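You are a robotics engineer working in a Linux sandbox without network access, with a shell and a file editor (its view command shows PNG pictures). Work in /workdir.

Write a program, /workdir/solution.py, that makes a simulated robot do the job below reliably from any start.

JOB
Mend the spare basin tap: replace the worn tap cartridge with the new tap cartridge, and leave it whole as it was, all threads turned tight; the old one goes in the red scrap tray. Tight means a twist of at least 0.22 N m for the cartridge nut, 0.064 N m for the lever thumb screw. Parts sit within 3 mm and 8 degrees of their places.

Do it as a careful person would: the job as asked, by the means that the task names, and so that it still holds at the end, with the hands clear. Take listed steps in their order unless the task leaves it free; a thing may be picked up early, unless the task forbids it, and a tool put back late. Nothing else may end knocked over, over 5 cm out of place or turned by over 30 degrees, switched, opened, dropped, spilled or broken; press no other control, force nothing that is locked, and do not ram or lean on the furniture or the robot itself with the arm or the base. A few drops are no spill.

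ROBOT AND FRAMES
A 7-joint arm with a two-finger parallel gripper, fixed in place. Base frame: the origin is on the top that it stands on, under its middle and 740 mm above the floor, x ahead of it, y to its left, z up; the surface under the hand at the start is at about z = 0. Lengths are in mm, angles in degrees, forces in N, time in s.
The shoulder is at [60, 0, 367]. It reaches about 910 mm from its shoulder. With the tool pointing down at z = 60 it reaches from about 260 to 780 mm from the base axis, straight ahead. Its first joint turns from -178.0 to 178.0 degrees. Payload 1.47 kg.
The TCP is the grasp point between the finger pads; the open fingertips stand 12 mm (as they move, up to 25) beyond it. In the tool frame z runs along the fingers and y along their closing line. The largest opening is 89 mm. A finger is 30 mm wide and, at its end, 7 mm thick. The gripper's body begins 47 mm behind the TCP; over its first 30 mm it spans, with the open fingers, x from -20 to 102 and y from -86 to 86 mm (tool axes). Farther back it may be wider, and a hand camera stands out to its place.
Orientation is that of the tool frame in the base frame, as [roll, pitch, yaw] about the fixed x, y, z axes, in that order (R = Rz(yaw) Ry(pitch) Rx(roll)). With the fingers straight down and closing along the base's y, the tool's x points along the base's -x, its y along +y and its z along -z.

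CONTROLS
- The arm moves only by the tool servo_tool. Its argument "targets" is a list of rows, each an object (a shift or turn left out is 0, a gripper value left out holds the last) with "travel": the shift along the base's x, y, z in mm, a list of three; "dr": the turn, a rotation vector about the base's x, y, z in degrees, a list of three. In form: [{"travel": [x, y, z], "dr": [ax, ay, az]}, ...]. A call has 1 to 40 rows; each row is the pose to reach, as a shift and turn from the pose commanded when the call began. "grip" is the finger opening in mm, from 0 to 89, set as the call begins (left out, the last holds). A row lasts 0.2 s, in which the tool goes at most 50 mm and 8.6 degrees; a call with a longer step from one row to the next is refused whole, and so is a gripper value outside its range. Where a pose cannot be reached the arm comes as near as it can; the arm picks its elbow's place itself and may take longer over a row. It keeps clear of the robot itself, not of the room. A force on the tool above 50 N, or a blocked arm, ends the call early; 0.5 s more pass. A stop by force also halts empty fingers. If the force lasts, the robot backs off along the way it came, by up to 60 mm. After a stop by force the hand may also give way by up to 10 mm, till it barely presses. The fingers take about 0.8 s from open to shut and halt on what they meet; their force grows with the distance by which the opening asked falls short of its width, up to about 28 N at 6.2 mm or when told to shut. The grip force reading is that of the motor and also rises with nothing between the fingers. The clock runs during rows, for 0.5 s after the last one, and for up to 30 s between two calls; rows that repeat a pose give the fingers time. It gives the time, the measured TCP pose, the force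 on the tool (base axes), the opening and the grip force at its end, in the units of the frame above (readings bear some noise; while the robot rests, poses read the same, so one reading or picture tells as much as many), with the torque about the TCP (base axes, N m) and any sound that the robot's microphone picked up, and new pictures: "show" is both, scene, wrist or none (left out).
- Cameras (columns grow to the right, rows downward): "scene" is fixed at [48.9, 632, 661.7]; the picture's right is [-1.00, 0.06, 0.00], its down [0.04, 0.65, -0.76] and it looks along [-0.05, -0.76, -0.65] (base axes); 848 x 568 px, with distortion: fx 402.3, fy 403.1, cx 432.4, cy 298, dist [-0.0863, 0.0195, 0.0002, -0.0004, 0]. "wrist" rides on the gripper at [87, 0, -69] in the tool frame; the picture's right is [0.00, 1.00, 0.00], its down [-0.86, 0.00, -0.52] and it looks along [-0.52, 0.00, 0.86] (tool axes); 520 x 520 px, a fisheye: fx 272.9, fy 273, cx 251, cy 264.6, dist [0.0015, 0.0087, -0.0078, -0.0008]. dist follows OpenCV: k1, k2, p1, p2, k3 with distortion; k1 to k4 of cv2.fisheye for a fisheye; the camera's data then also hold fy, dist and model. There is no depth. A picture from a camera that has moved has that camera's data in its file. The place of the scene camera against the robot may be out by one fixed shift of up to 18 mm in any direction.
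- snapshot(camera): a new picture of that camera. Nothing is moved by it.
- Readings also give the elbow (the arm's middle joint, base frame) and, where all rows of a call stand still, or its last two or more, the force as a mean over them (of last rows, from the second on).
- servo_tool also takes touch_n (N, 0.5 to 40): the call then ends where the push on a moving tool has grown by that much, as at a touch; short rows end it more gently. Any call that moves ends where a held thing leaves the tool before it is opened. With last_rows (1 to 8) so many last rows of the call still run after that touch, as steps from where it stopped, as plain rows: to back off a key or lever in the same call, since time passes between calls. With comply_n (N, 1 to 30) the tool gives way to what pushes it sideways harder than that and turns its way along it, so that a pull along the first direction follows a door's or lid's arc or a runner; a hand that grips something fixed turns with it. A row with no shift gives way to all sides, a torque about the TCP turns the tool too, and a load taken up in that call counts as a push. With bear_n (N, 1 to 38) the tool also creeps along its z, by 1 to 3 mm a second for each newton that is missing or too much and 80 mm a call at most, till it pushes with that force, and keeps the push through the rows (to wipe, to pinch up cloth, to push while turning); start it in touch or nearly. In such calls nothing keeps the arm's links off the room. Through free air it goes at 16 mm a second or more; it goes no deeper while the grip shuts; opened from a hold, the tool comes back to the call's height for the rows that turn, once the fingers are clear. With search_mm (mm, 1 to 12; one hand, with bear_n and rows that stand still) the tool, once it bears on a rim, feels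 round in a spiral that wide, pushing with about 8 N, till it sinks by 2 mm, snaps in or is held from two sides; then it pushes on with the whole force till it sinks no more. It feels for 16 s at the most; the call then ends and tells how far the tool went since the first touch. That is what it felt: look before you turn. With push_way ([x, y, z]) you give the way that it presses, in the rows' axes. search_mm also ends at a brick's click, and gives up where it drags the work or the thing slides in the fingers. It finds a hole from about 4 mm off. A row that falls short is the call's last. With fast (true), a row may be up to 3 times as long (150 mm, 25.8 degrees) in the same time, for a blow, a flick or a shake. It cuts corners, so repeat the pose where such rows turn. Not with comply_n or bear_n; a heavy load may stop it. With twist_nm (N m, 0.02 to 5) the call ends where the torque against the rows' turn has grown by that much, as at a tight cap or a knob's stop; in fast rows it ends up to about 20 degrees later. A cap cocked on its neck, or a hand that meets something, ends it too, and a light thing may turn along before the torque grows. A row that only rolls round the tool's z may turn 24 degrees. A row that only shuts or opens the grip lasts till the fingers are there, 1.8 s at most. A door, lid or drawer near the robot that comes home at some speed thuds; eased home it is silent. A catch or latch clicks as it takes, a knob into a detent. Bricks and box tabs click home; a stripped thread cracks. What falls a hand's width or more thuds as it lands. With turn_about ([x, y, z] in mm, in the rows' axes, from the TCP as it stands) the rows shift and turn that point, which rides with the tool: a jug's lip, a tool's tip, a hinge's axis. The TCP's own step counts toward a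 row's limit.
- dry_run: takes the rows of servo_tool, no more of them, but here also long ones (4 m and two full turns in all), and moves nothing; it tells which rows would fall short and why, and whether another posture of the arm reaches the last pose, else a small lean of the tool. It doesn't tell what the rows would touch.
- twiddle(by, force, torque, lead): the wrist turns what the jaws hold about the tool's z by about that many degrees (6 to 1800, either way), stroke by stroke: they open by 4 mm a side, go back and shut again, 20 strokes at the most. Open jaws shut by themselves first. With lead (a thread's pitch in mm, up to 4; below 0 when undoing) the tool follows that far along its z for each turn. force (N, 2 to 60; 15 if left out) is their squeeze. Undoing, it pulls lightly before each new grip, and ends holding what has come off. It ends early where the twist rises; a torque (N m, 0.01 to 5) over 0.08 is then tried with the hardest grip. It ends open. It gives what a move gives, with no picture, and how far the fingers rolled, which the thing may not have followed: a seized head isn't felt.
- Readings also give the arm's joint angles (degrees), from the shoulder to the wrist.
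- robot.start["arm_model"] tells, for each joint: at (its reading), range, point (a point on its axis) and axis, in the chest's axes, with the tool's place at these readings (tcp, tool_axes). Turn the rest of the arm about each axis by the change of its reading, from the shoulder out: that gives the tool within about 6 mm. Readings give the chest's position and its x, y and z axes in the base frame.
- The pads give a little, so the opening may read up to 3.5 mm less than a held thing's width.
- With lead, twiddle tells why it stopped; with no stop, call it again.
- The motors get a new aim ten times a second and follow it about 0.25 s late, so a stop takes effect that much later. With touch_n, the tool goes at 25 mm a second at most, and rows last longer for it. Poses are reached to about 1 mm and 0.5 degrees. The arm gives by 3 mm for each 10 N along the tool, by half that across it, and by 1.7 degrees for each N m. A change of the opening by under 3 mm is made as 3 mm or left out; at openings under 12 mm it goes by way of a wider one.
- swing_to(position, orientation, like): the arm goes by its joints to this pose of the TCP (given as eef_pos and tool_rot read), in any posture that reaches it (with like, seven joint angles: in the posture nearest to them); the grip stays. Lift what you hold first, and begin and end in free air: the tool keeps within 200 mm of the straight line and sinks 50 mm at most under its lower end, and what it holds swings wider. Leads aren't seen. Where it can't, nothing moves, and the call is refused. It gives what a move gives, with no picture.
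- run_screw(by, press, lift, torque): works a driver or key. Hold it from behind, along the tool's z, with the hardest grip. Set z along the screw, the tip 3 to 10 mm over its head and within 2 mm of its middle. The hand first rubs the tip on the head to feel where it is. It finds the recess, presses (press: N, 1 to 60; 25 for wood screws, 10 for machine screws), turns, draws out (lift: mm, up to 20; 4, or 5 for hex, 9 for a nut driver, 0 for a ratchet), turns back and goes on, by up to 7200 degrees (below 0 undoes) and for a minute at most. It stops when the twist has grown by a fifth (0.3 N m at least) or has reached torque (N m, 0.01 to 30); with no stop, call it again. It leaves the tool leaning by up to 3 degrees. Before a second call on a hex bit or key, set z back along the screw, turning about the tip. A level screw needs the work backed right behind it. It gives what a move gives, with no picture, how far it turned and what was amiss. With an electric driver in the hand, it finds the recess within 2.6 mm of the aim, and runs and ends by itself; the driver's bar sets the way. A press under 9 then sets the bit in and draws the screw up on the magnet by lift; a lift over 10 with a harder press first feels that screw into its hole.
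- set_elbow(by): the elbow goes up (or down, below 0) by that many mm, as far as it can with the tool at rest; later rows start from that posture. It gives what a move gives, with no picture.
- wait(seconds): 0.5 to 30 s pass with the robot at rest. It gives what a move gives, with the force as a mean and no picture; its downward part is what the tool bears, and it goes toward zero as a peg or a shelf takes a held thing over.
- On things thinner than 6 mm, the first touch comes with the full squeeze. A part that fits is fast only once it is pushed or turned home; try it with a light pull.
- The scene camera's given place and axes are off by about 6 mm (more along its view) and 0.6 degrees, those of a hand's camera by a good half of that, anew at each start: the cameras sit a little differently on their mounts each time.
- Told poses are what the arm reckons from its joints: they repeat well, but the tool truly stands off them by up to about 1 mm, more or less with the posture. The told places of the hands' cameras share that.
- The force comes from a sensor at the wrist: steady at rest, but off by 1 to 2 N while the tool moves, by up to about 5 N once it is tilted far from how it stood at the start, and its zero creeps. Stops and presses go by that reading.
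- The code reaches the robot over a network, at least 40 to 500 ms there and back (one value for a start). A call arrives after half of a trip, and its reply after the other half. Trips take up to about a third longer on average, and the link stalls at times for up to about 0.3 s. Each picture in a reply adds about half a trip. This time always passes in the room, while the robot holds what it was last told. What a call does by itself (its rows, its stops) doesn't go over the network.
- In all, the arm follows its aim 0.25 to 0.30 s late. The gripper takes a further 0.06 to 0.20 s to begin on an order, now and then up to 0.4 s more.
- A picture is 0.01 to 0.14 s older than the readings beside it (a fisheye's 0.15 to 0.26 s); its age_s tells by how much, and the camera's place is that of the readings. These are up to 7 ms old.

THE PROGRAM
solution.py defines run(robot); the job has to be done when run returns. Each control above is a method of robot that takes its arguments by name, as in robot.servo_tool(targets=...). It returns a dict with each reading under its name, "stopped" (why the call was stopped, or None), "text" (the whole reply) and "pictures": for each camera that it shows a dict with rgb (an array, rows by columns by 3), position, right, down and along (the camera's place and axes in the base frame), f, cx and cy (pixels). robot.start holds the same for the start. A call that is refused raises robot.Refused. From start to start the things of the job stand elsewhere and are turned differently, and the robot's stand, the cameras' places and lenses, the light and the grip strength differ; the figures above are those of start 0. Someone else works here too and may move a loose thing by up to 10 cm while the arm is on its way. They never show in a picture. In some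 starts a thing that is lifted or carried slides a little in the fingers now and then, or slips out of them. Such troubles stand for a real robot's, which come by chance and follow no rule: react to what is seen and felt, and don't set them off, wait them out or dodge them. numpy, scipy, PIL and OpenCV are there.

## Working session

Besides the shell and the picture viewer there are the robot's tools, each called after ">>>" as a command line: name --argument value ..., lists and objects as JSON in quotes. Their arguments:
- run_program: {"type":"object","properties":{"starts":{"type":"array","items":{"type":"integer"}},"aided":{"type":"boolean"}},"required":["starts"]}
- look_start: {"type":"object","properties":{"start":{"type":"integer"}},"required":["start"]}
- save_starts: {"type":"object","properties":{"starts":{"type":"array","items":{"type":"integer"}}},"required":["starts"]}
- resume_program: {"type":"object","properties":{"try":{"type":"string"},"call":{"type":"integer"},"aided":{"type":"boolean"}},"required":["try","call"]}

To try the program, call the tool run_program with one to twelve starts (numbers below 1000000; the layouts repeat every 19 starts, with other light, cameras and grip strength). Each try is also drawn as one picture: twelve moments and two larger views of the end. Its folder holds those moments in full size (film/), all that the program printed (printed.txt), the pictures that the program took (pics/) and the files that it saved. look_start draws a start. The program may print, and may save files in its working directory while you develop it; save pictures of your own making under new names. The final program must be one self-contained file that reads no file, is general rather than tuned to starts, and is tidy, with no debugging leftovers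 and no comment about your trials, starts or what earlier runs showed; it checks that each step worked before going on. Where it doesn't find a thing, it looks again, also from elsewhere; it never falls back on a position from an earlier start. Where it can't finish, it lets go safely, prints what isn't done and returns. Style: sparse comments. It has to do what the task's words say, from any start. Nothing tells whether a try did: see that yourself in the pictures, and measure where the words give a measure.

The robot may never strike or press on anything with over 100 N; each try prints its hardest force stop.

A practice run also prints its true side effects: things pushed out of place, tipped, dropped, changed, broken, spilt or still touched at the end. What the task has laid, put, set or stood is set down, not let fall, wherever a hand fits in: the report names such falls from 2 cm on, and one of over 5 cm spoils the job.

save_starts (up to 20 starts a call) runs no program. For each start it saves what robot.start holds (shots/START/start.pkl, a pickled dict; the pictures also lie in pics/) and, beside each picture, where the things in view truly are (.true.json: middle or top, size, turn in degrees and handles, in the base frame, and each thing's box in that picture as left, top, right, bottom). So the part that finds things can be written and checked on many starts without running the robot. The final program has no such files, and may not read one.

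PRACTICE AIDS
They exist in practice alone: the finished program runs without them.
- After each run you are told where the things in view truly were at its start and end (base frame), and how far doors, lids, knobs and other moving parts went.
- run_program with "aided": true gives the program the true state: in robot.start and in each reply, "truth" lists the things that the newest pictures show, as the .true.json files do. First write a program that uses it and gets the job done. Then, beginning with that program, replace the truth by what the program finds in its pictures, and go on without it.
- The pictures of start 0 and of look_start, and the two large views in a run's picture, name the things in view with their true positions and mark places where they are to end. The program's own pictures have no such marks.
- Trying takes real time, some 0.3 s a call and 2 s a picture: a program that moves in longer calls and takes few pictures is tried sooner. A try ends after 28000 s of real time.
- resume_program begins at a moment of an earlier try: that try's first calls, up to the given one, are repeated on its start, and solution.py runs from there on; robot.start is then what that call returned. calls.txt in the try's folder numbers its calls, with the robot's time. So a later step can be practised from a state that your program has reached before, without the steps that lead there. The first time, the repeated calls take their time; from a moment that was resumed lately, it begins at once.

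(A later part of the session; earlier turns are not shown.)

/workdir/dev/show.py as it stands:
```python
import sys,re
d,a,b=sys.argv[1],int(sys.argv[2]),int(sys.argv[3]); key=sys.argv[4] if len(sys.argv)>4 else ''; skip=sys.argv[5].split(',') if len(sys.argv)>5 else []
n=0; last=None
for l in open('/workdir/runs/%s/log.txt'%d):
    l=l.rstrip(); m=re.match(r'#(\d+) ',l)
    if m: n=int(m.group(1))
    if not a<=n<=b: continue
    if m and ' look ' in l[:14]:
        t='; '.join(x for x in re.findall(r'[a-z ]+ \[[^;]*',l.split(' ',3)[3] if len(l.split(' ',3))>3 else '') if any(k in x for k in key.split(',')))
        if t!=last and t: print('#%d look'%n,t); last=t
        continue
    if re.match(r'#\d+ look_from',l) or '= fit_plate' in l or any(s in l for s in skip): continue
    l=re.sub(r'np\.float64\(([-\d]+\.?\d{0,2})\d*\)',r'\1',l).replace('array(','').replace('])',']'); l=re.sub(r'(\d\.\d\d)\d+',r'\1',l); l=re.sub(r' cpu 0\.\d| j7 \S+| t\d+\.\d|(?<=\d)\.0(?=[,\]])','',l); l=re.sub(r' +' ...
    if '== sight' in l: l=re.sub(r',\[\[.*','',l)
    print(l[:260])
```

```bash
cd /workdir && for s in 78 80; do echo "== $s"; python3 dev/show.py 021_start$s 290 1000 "lever" "fit_pose,dry_run,quality,over_tap,feel_top,travel<,find_plate,#,free_places" | grep -v "^#[0-9]* [a-km-z]" | cut -c1-190 | head -70; done; grep -n "topple" runs/021_start{78,80}/log.txt | cut -c1-250
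```

```text
== 78
DROP lever call 295
TROUBLE fit ['lever',0] it slipped out of the fingers call 297
#300 look  lever [419,188,23] y135 t175
 == inspect ['lever'] (0.29,'[442.13 210.25 35.08] tilt 174 axis 176 x -133.6') cpu 4.7
 == search ['lever'] [442.13 210.25 35.08] tilt 174 axis 176 x -133.6 cpu 36.8
 == grips ['lever'] [Grip(place=[441.03,210.32,44.63],yaw=226.05,lean=0,lean_after=0,width=42,spare=18.0),Grip(place=[439.64,208.88,44.63],yaw=226.05,lean=5,lean_after=5,width=42,spare=18.0)
 == put_down [] [478.81 243.28 35.08] tilt 174 axis 145 x -164.6
#340 look  lever [447,236,23] y104 t175
 == inspect ['lever'] (0.26,'[478.99 243.26 35.33] tilt 173 axis -141 x -166.8') cpu 4.7
 == search ['lever'] [478.99 243.26 35.33] tilt 173 axis -141 x -166.8 cpu 39.2
 == grips ['lever'] [Grip(place=[478.03,242.48,44.9 ],yaw=193.49,lean=0,lean_after=0,width=42,spare=18.0),Grip(place=[479.97,242.95,44.9 ],yaw=193.49,lean=-5,lean_after=-5,width=42,spare=18.
 == put_down [] [513.54 282.1 35.33] tilt 173 axis -140 x -165.3
#372 look  lever [482,273,23] y105 t175
 == inspect ['lever'] (0.25,'[513.33 280.23 35.61] tilt 172 axis 159 x -163.0') cpu 4.3
 == search ['lever'] [513.33 280.23 35.61] tilt 172 axis 159 x -163.0 cpu 36.7
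 == grips ['lever'] [Grip(place=[512.02,280.74,45.21],yaw=196.52,lean=0,lean_after=0,width=42,spare=18.0),Grip(place=[510.1 ,280.17,45.21],yaw=196.52,lean=5,lean_after=5,width=42,spare=18.0)
TROUBLE fit ['lever',1] it slipped out of the fingers call 393
#396 look  lever [486,270,23] y100 t175
 == inspect ['lever'] (0.24,'[518.39 275.23 35.69] tilt 172 axis -141 x -171.1') cpu 4.1
 == search ['lever'] [518.39 275.23 35.69] tilt 172 axis -141 x -171.1 cpu 35.8
 == grips ['lever'] [Grip(place=[505.42,272.36,42.29],yaw=369.38,lean=-40,lean_after=76,width=42,spare=18.0),Grip(place=[517.26,274.32,45.29],yaw=189.38,lean=0,lean_after=0,width=42,spare=18
TROUBLE fit ['lever',2] there is no free place for it on the board call 435
 == put_down [] [518.46 275.27 35.69] tilt 172 axis -141 x -171.1
#481 look  lever [486,269,23] y99 t175
 == inspect ['lever'] (0.25,'[518.79 273.61 35.24] tilt 173 axis 166 x -169.7') cpu 4.9
 == search ['lever'] [518.79 273.61 35.24] tilt 173 axis 166 x -169.7 cpu 37.0
 == grips ['lever'] [Grip(place=[517.64,273.88,44.81],yaw=189.97,lean=0,lean_after=0,width=42,spare=18.0),Grip(place=[507.79,272.15,42.81],yaw=369.97,lean=-40,lean_after=77,width=42,spare=18
 == put_down [] [463.91 301.44 35.24] tilt 173 axis -158 x -134.6
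#514 look  lever [441,279,23] y134 t175
 == inspect ['lever'] (0.31,'[463.84 302.24 34.54] tilt 176 axis -123 x -135.6') cpu 4.8
 == search ['lever'] [463.84 302.24 34.54] tilt 176 axis -123 x -135.6 cpu 39.1
 == grips ['lever'] [Grip(place=[463.41,301.57,44.07],yaw=224.43,lean=0,lean_after=0,width=42,spare=18.0),Grip(place=[464.84,302.97,44.07],yaw=224.43,lean=-5,lean_after=-5,width=42,spare=18.
TROUBLE fit ['lever',3] it slipped out of the fingers call 535
#538 look  lever [457,289,23] y125 t175
 == inspect ['lever'] (0.30,'[484.3 307.3 35.66] tilt 172 axis -131 x -146.2') cpu 5.1
 == search ['lever'] [484.3 307.3 35.66] tilt 172 axis -131 x -146.2 cpu 42.6
 == grips ['lever'] [Grip(place=[483.36,306.23,45.25],yaw=214.06,lean=0,lean_after=0,width=42,spare=18.0),Grip(place=[485.02,307.35,45.25],yaw=214.06,lean=-5,lean_after=-5,width=42,spare=18.
 == put_down [] [430.73 180.61 35.66] tilt 172 axis -150 x -165.2
#578 look  lever [399,172,23] y105 t175
 == inspect ['lever'] (0.26,'[431.05 179.2 36.39] tilt 170 axis 151 x -162.4') cpu 5.2
 == search ['lever'] [431.05 179.2 36.39] tilt 170 axis 151 x -162.4 cpu 45.2
 == grips ['lever'] [Grip(place=[429.42,180.09,46.05],yaw=196.68,lean=0,lean_after=0,width=42,spare=18.0),Grip(place=[431.34,180.67,46.05],yaw=196.68,lean=-5,lean_after=-5,width=42,spare=18.
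 == put_down [] [472.01 250.46 36.39] tilt 170 axis 150 x -164.0
#610 look  lever [441,244,23] y103 t175
 == inspect ['lever'] (0.27,'[473. 250.96 35.35] tilt 173 axis -149 x -167.1') cpu 5.1
 == search ['lever'] [473. 250.96 35.35] tilt 173 axis -149 x -167.1 cpu 41.9
 == grips ['lever'] [Grip(place=[471.92,250.32,44.92],yaw=193.18,lean=0,lean_after=0,width=42,spare=18.0),Grip(place=[473.87,250.77,44.92],yaw=193.18,lean=-5,lean_after=-5,width=42,spare=18.
 == put_down [] [489.57 360.01 35.35] tilt 173 axis -117 x -135.1
#643 look  lever [467,336,23] y134 t175
 == inspect ['lever'] (0.31,'[490.48 358.54 34.87] tilt 175 axis -129 x -136.1') cpu 5.0
 == search ['lever'] [490.48 358.54 34.87] tilt 175 axis -129 x -136.1 cpu 40.8
 == grips ['lever'] [Grip(place=[489.86,357.78,44.41],yaw=223.95,lean=0,lean_after=0,width=42,spare=18.0),Grip(place=[491.3 ,359.17,44.41],yaw=223.95,lean=-5,lean_after=-5,width=42,spare=18.
 == put_down [] [689.77 -71.34 34.87] tilt 175 axis 172 x 165.0
#675 look  lever [659,-63,23] y74 t175
 == inspect ['lever'] (0.30,'[690.18 -72.69 36.2 ] tilt 170 axis -177 x 163.4') cpu 5.5
 == search ['lever'] [690.18 -72.69 36.2 ] tilt 170 axis -177 x 163.4 cpu 44.3
 == grips ['lever'] [Grip(place=[688.43,-72.78,45.84],yaw=163.89,lean=0,lean_after=0,width=42,spare=18.0),Grip(place=[686.51,-72.23,45.84],yaw=163.89,lean=5,lean_after=5,width=42,spare=18.0)
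 == put_down [] [430.25 180.89 36.2 ] tilt 170 axis -146 x -165.4
#707 look  lever [398,172,23] y105 t175
 == inspect ['lever'] (0.27,'[429.87 178.85 35.57] tilt 172 axis 165 x -163.3') cpu 5.6
 == search ['lever'] [429.87 178.85 35.57] tilt 172 axis 165 x -163.3 cpu 44.8
 == grips ['lever'] [Grip(place=[428.54,179.22,45.17],yaw=196.24,lean=0,lean_after=0,width=42,spare=18.0),Grip(place=[426.62,178.66,45.17],yaw=196.24,lean=5,lean_after=5,width=42,spare=18.0)
 == put_down [] [423.04 243.42 35.57] tilt 172 axis -167 x -134.4
TROUBLE fit ['lever',4] it could not be stood upright call 736
#740 look  lever [398,221,23] y133 t175
 == inspect ['lever'] (0.32,'[422.25 243.12 35.19] tilt 176 axis -162 x -136.0') cpu 5.2
 == search ['lever'] [422.25 243.12 35.19] tilt 176 axis -162 x -136.0 cpu 44.5
 == grips ['lever'] [Grip(place=[421.58,242.91,44.72],yaw=223.94,lean=0,lean_after=0,width=42,spare=18.0),Grip(place=[420.14,241.52,44.72],yaw=223.94,lean=5,lean_after=5,width=42,spare=18.0)
 == put_down [] [562.16 289.82 35.19] tilt 176 axis -161 x -134.8
#773 look  lever [539,267,23] y134 t175
== 80
#290 look  lever [486,176,27] y134 t0
 == inspect ['cartridge nut'] (0.43,'[415.39 120.32 12. ] tilt 0 axis 0 x -98.6') cpu 1.0
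 == search ['cartridge nut'] [415.39 120.32 12. ] tilt 0 axis 0 x -98.6 cpu 10.6
 == recover ['cartridge nut'] None cpu 10.7
 == sight ['cartridge nut'] ('[415.39 119.77 12. ] tilt 0 axis 0 x -98.6'
 == take ['cartridge nut'] True
DROP cartridge nut call 305
TROUBLE fit ['cartridge nut',1] it slipped out of the fingers call 307
 == inspect ['cartridge nut'] (0.39,'[515.21 78.38 47. ] tilt 180 axis -30 x 149.9') cpu 1.2
 == search ['cartridge nut'] [515.21 78.38 47. ] tilt 180 axis -30 x 149.9 cpu 12.5
 == grips ['cartridge nut'] [Grip(place=[505.29,88.25,51.5 ],yaw=495.15,lean=50,lean_after=-40,width=41,spare=18.0),Grip(place=[503.62,81.46,54.5 ],yaw=525.15,lean=50,lean_after=-40,width=41
 == put_down [] [704.05 -22.15 32.43] tilt 90 axis 75 x 165.2
 == inspect ['cartridge nut'] (0.29,'[701.83 -22.53 32.5 ] tilt 90 axis 75 x 63.4') cpu 1.1
 == search ['cartridge nut'] [701.83 -22.53 32.5 ] tilt 90 axis 75 x 63.4 cpu 11.3
 == grips ['cartridge nut'] [Grip(place=[708.69,3.06,49.5 ],yaw=254.98,lean=-25,lean_after=65,width=41,spare=18.0),Grip(place=[709.21,4.99,47.5 ],yaw=254.98,lean=-35,lean_after=55,width=41,s
 == put_down [] [403.45 351.81 12. ] tilt 0 axis -145 x -44.8
 == inspect ['cartridge nut'] (0.44,'[403.38 354.77 12. ] tilt 0 axis 0 x -57.7') cpu 1.1
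 == search ['cartridge nut'] [403.38 354.77 12. ] tilt 0 axis 0 x -57.7 cpu 11.7
 == recover ['cartridge nut'] None cpu 41.8
 == sight ['cartridge nut'] ('[404.58 354.12 12. ] tilt 0 axis 0 x -57.7'
 == take ['cartridge nut'] True
 == lower_on ['cartridge nut'] None
 == holds_twist ['cartridge nut'] True
 == fit ['cartridge nut'] None cpu 42.0
 == sight ['dome'] ('[448.7 271.75 12. ] tilt 0 axis 0 x 45.3'
 == take ['dome'] True
 == lower_on ['dome'] None
 == fit ['dome'] None
 == sight ['lever'] ('[463.82 156.8 12.23] tilt 1 axis 178 x 44.5'
 == take ['lever'] True
DROP lever call 468
TROUBLE fit ['lever',0] it slipped out of the fingers call 470
#473 look  lever [495,-47,22] y167 t176
 == inspect ['lever'] (0.28,'[502.42 -12.17 35.48] tilt 173 axis -86 x -103.7') cpu 4.5
 == search ['lever'] [502.42 -12.17 35.48] tilt 173 axis -86 x -103.7 cpu 36.5
 == grips ['lever'] [Grip(place=[504.39,-5.71,46.07],yaw=436.52,lean=-5,lean_after=-5,width=42,spare=18.0),Grip(place=[502.52,-13.49,45.07],yaw=436.52,lean=0,lean_after=0,width=42,spare=18.0
 == put_down [] [437.65 113.04 35.48] tilt 173 axis -147 x -165.1
#515 look  lever [403,103,23] y106 t175
 == inspect ['lever'] (0.30,'[436.25 113.76 35.19] tilt 174 axis -150 x -164.8') cpu 4.3
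 == search ['lever'] [436.25 113.76 35.19] tilt 174 axis -150 x -164.8 cpu 37.3
 == grips ['lever'] [Grip(place=[435.25,113.18,44.75],yaw=195.36,lean=0,lean_after=0,width=42,spare=18.0),Grip(place=[433.33,112.65,44.75],yaw=195.36,lean=5,lean_after=5,width=42,spare=18.0)
 == put_down [] [464.3 155.48 35.19] tilt 174 axis -150 x -165.1
#547 look  lever [431,145,23] y106 t175
 == inspect ['lever'] (0.29,'[463.69 157.03 35.76] tilt 172 axis -168 x -163.2') cpu 5.2
 == search ['lever'] [463.69 157.03 35.76] tilt 172 axis -168 x -163.2 cpu 39.6
 == grips ['lever'] [Grip(place=[462.24,156.73,45.36],yaw=196.67,lean=0,lean_after=0,width=42,spare=18.0),Grip(place=[464.16,157.3 ,45.36],yaw=196.67,lean=-5,lean_after=-5,width=42,spare=18.
 == put_down [] [506.76 199.37 35.76] tilt 172 axis -170 x -164.8
#579 look  lever [473,190,23] y105 t175
 == inspect ['lever'] (0.26,'[506.22 200.99 35.43] tilt 173 axis -149 x -164.8') cpu 5.0
 == search ['lever'] [506.22 200.99 35.43] tilt 173 axis -149 x -164.8 cpu 40.1
 == grips ['lever'] [Grip(place=[505.11,200.32,45.01],yaw=195.41,lean=0,lean_after=0,width=42,spare=18.0),Grip(place=[503.18,199.79,45.01],yaw=195.41,lean=5,lean_after=5,width=42,spare=18.0)
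 == put_down [] [548.31 227.67 35.43] tilt 173 axis -149 x -165.1
#611 look  lever [515,217,23] y106 t175
 == inspect ['lever'] (0.24,'[548.35 229.17 35.65] tilt 172 axis -140 x -164.9') cpu 4.9
 == search ['lever'] [548.35 229.17 35.65] tilt 172 axis -140 x -164.9 cpu 41.0
 == grips ['lever'] [Grip(place=[535.69,225.06,40.25],yaw=195.45,lean=65,lean_after=-51,width=42,spare=18.0),Grip(place=[535.69,225.06,40.25],yaw=195.45,lean=65,lean_after=-51,width=42,spare
 == put_down [] [505.49 255.91 35.65] tilt 172 axis -140 x -165.3
#645 look  lever [473,244,23] y108 t175
 == inspect ['lever'] (0.26,'[505.13 256.95 35.31] tilt 173 axis 171 x -161.0') cpu 5.1
 == search ['lever'] [505.13 256.95 35.31] tilt 173 axis 171 x -161.0 cpu 40.2
 == grips ['lever'] [Grip(place=[503.92,257.14,44.88],yaw=198.71,lean=0,lean_after=0,width=42,spare=18.0),Grip(place=[505.81,257.78,44.88],yaw=198.71,lean=-5,lean_after=-5,width=42,spare=18.
 == put_down [] [465. 154.73 35.31] tilt 173 axis 167 x -164.6
TROUBLE fit ['lever',1] it could not be stood upright call 674
#677 look  lever [431,145,23] y105 t175
 == inspect ['lever'] (0.29,'[464.04 156.65 35.6 ] tilt 172 axis -119 x -166.9') cpu 5.2
 == search ['lever'] [464.04 156.65 35.6 ] tilt 172 axis -119 x -166.9 cpu 39.9
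 == grips ['lever'] [Grip(place=[463.37,155.42,45.19],yaw=193.56,lean=0,lean_after=0,width=42,spare=18.0),Grip(place=[465.32,155.89,45.19],yaw=193.56,lean=-5,lean_after=-5,width=42,spare=18.
 == put_down [] [429.33 105.94 35.6 ] tilt 172 axis -117 x -165.4
#709 look  lever [396,95,23] y106 t175
 == inspect ['lever'] (0.31,'[429.11 106.39 34.95] tilt 174 axis -131 x -164.3') cpu 5.1
```

```bash
cd /workdir && grep -l "topple" runs/*/log.txt; for f in $(grep -l "topple" runs/*/log.txt); do d=$(basename $(dirname $f)); for n in $(grep -o "^#[0-9]* travel<topple" $f | tr -dc '0-9\n' | awk 'NR==1||$1>p+3{print} {p=$1}'); do echo "== $d $n"; python3 dev/show.py $d $((n-6)) $((n+12)) "lever" "fit_pose,dry_run,quality,over_tap,feel_top,find_plate" | cut -c1-210; done; done
```

```text
runs/017_start60/log.txt
runs/021_start79/log.txt
runs/021_start82/log.txt
== 021_start79 114
#109 look  lever [671,130,40] y61 t89
 == inspect ['lever'] (0.20,'[696.24 153.44 32.83] tilt 84 axis 156 x -112.9') cpu 36.1
 == search ['lever'] [696.24 153.44 32.83] tilt 84 axis 156 x -112.9 cpu 69.2
#114 travel<topple<recover {'grip': 15} p[653.6,172.7,220.5] r[180,0.4,-24.1] F[0.2,0.1,-0.1] M[-0.02,0.03,0] op14.8/0.0
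#115 topple<recover<remove p[654.3,172.6,116.2] r[-179.9,0.4,-24.1] F[0.2,0.3,0.4] M[-0.05,0.02,0] op14.8/0.0
#116 touch<topple<recover {'touch_n': 3} p[653.7,173.3,70] r[-179.9,0.4,-24.1] F[0.1,0.2,0.1] M[-0.03,0.03,0] op14.8/0.1
#117 topple<recover<remove {'touch_n': 6} p[684.7,158.6,70.4] r[180,0.4,-24.1] F[0.2,0.1,-0.2] M[-0.02,0.03,0] op14.8/0.0
 == topple [] None
#120 look  lever [676,122,30] y-53 t3
== 021_start82 229
#224 look  lever [402,-81,23] y-151 t87
 == inspect ['lever'] (0.14,'[366.31 -97.67 20.79] tilt 82 axis -130 x -38.1') cpu 32.1
 == search ['lever'] [366.31 -97.67 20.79] tilt 82 axis -130 x -38.1 cpu 163.0
#229 travel<topple<recover {'grip': 15} p[336.3,-133,219.1] r[179.9,-0.1,49.8] F[1,0.3,0.5] M[-0.05,0.15,0.01] op14.8/0.1
#230 topple<recover<remove p[337.3,-132.8,134.9] r[-179.7,0,49.8] F[1.2,0.3,0.7] M[-0.05,0.17,0] op14.8/0.2 stopped in row 3: the force on the tool passed its limit at 50 N (the readings are from after the stop
#231 touch<topple<recover {'touch_n': 3} p[337.3,-132.9,132.7] r[-179.7,0,49.8] F[1,0.3,0.6] M[-0.06,0.15,0] op14.8/0.1 stopped in row 3: touch
 == topple [] None
```

```bash
cd /workdir && grep -n "topple" runs/017_start60/log.txt | cut -c1-200;  python3 dev/show.py 017_start60 0 2000 "lever" "fit_pose,dry_run,quality,over_tap,feel_top,find_plate" | grep -B4 -A6 "topple" | cut -c1-200 | head -50; ls dev/e*.py; tail -n 30 dev/e6.py dev/e7.py dev/e8.py
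```

```text
178:#131 _call<travel<topple {'grip': 15} t272.6 p[685.8, -151.0, 219.8] r[179.9, 0.0, 48.3] F[0.0, 0.0, -0.4] M[0.0, -0.01, 0.01] op15.3/0.0 j7 -61.6  
179:#132 _call<topple<recover  t273.9 p[685.2, -150.2, 113.6] r[179.9, 0.1, 48.4] F[-0.4, -0.2, -0.5] M[0.03, -0.06, 0.01] op15.3/0.0 j7 -61.4  
180:#133 _call<touch<topple {'touch_n': 3} t276.3 p[685.5, -150.6, 69.1] r[179.9, 0.0, 48.4] F[0.3, -0.6, -0.1] M[0.09, 0.02, 0.01] op15.3/0.0 j7 -62.2  
181:#134 _call<topple<recover {'touch_n': 6} t279.5 p[662.6, -175.6, 69.2] r[179.9, 0.0, 48.4] F[0.0, -0.3, 0.0] M[0.06, 0.0, 0.01] op15.3/0.1 j7 -65.0  
182:   == topple [] None cpu 0.0
#127 _call<look_from<inspect p[739.6,91,219.6] r[179.8,-0.1,6.9] F[-0.1,-0.4,-0.1] M[0.07,-0.03,0.02] op88.8/0.1
#129 _call<look_from<inspect p[739.2,90.9,220.5] r[179.9,-0.1,126.9] F[-0.2,-0.1,-0.1] M[0.02,-0.04,0.02] op88.8/0.1
 == inspect ['lever'] (0.05,'[833.21 111.04 45.42] tilt 103 axis -140 x 126.7') cpu 4.9
 == search ['lever'] [ 654.84 -185.57 34.23] tilt 97 axis 49 x 140.4 cpu 56.9
#131 _call<travel<topple {'grip': 15} p[685.8,-151,219.8] r[179.9,0,48.3] F[0,0,-0.4] M[0,-0.01,0.01] op15.3/0.0
#132 _call<topple<recover p[685.2,-150.2,113.6] r[179.9,0.1,48.4] F[-0.4,-0.2,-0.5] M[0.03,-0.06,0.01] op15.3/0.0
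#133 _call<touch<topple {'touch_n': 3} p[685.5,-150.6,69.1] r[179.9,0,48.4] F[0.3,-0.6,-0.1] M[0.09,0.02,0.01] op15.3/0.0
#134 _call<topple<recover {'touch_n': 6} p[662.6,-175.6,69.2] r[179.9,0,48.4] F[0,-0.3,0] M[0.06,0,0.01] op15.3/0.1
 == topple [] None
#135 _call<look_from<survey p[662.9,-175.7,218.9] r[179.9,0,48.4] F[-0.1,-0.3,-0.3] M[0.06,-0.01,0.01] op15.3/0.0
#136 _call<look_from<survey {'grip': 89} p[645.3,19.4,237.4] r[179.9,0.2,-110.1] F[0.1,-0.5,-0.1] M[0.07,0.01,0.01] op88.8/0.1
#137 _call<look_from<survey {'grip': 89} p[643,49,240] r[179.7,0,-134.1] F[-0.1,-0.4,0] M[0.06,-0.02,0.02] op88.8/0.1
#139 _call<look_from<survey {'grip': 89} p[643,48.5,240.3] r[179.7,-0.1,24.8] F[-0.3,-0.4,0.1] M[0.06,-0.06,0.01] op88.8/0.0
#140 _call<look_from<survey {'grip': 89} p[642.8,48.8,240.4] r[179.8,-0.1,136.1] F[-0.1,-0.2,0] M[0.02,-0.02,0.01] op88.8/0.2
#142 _call<look_from<survey {'grip': 89} p[642.9,49,330.4] r[179.8,-0.2,46] F[-0.3,0.1,-0.3] M[-0.02,-0.04,0.01] op88.8/0.0
dev/e1.py
dev/e10.py
dev/e2.py
dev/e3.py
dev/e4.py
dev/e5.py
dev/e6.py
dev/e7.py
dev/e8.py
dev/e9.py
==> dev/e6.py <==
def run(robot):
    a = Arm(robot)
    a.go(T+Z*215,step=10,hold=2); a.snap('a'); a.log('dome')
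    P=T+u*140+n*40
    a.go(P+Z*215); a.go(P+Z*60,hold=1)
    a.go(P+Z*30,step=2,touch_n=2); a.log('set')
    a.go(grip=66,hold=5); a.go(P+Z*100,step=10,hold=2); a.snap('b'); 
    a.go(P+Z*220);a.go(T+Z*215,down(-45),hold=2);a.snap('c')
    a.go(T+Z*141,step=10,hold=2,grip=60); a.log('at nut')
    a.go(grip=0,hold=6); a.log('grip'); 
    for i in range(6):
        a.call('twiddle',by=-360,force=28,lead=-1.5); a.log('tw'); print(short(a.last)); tr(robot)
        if a.last['grasp_force']>3: break
    a.go(T+Z*215,step=10,hold=2); a.snap('d'); a.log('nut')
    P=T+u*210+n*20
    a.go(P+Z*215,down(-45)); a.go(P+Z*55,hold=1)
    a.go(P+Z*30,step=2,touch_n=2); a.log('set')
    a.go(grip=60,hold=5); a.go(P+Z*100,step=10,hold=2); a.snap('e'); 
    a.go(P+Z*220);a.go(T+Z*200,down(-135),hold=2);a.snap('f')
    p,R=a.view(T+Z*125,-135,150,20); a.go(p,R,hold=2); a.snap('g'); tr(robot)
    a.go(T+Z*200,down(-135),hold=2)

==> dev/e7.py <==
def run(robot):
    a = Arm(robot)
    a.go(T+Z*195,down(-135),grip=18,hold=4)
    a.go(T+Z*150,step=2,touch_n=2); a.log('body top')
    a.go(T+Z*164,hold=1)
    a.go(grip=0,hold=6); a.log('grip'); a.snap('a')
    for k in range(12):
        a.go(a.p+Z*3,hold=1); a.log('up')
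    a.go(T+Z*215,step=10,hold=2); a.snap('b')
    P=np.array([318,247,0.])
    a.go(P+Z*215); a.go(P+Z*100,hold=1)
    a.go(P+Z*60,step=2,touch_n=2); a.log('set')
    a.go(grip=30,hold=5); a.go(P+Z*130,step=10,hold=2); a.snap('c'); 
    a.go(P+Z*200); a.go(T+Z*170,hold=2); a.snap('d')
    p,R=a.view(T+Z*119,-135,150,-20); a.go(p,R,hold=2); a.snap('e')
    a.go(T+Z*200,down(-135))
    ang=-159-90
    C=np.array([468,46,0.])-1.5*np.array([np.cos(np.radians(ang)),np.sin(np.radians(ang)),0])
    a.go(C+Z*200,down(ang+180)); a.go(C+Z*120,hold=2); a.snap('f')
    a.go(C+Z*81,step=10,hold=2); a.log('at new')
    a.go(grip=0,hold=6); a.log('grip'); a.snap('g')
    a.go(C+Z*215); a.go(T+Z*215,down(-135)); a.go(T+Z*195,hold=2); a.log('over'); a.snap('h'); tr(robot)
    for k in range(14):
        a.go(T+Z*(a.p[2]-3),touch_n=10,step=1); a.log('dn')
        if a.last['stopped']: break
    tr(robot)

==> dev/e8.py <==
def run(robot):
    a = Arm(robot); a.log('start'); tr(robot)
    P = a.p
    def pull(tag, n=10):
        p = a.p
        a.go(p + Z*9, step=1.5, touch_n=n); a.log(tag + ' pull'); tr(robot)
        if a.p[2] > p[2] + 1:
            a.go(p - Z*3, step=1.5, touch_n=2); a.log('   down'); tr(robot)
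    def regrip(yaw=None):
        a.go(grip=56); 
        a.go(P, down(yaw) if yaw is not None else None, hold=1)
        a.go(grip=0, hold=1); a.log('regrip')
    pull('first')
    regrip()
    pull('second')
    regrip()
    y = 82.8
    for k in range(12):
        y += 7
        a.go(a.p, down(y), hold=1); a.log('turn %d' % k)
    tr(robot)
    pull('after turn')
    regrip()
    pull('after turn and regrip')
    regrip(82.8)
    a.call('twiddle', by=-720, force=20, lead=-1.5); a.log('twiddle'); print(short(a.last)); tr(robot)
    pull('after twiddle')
```

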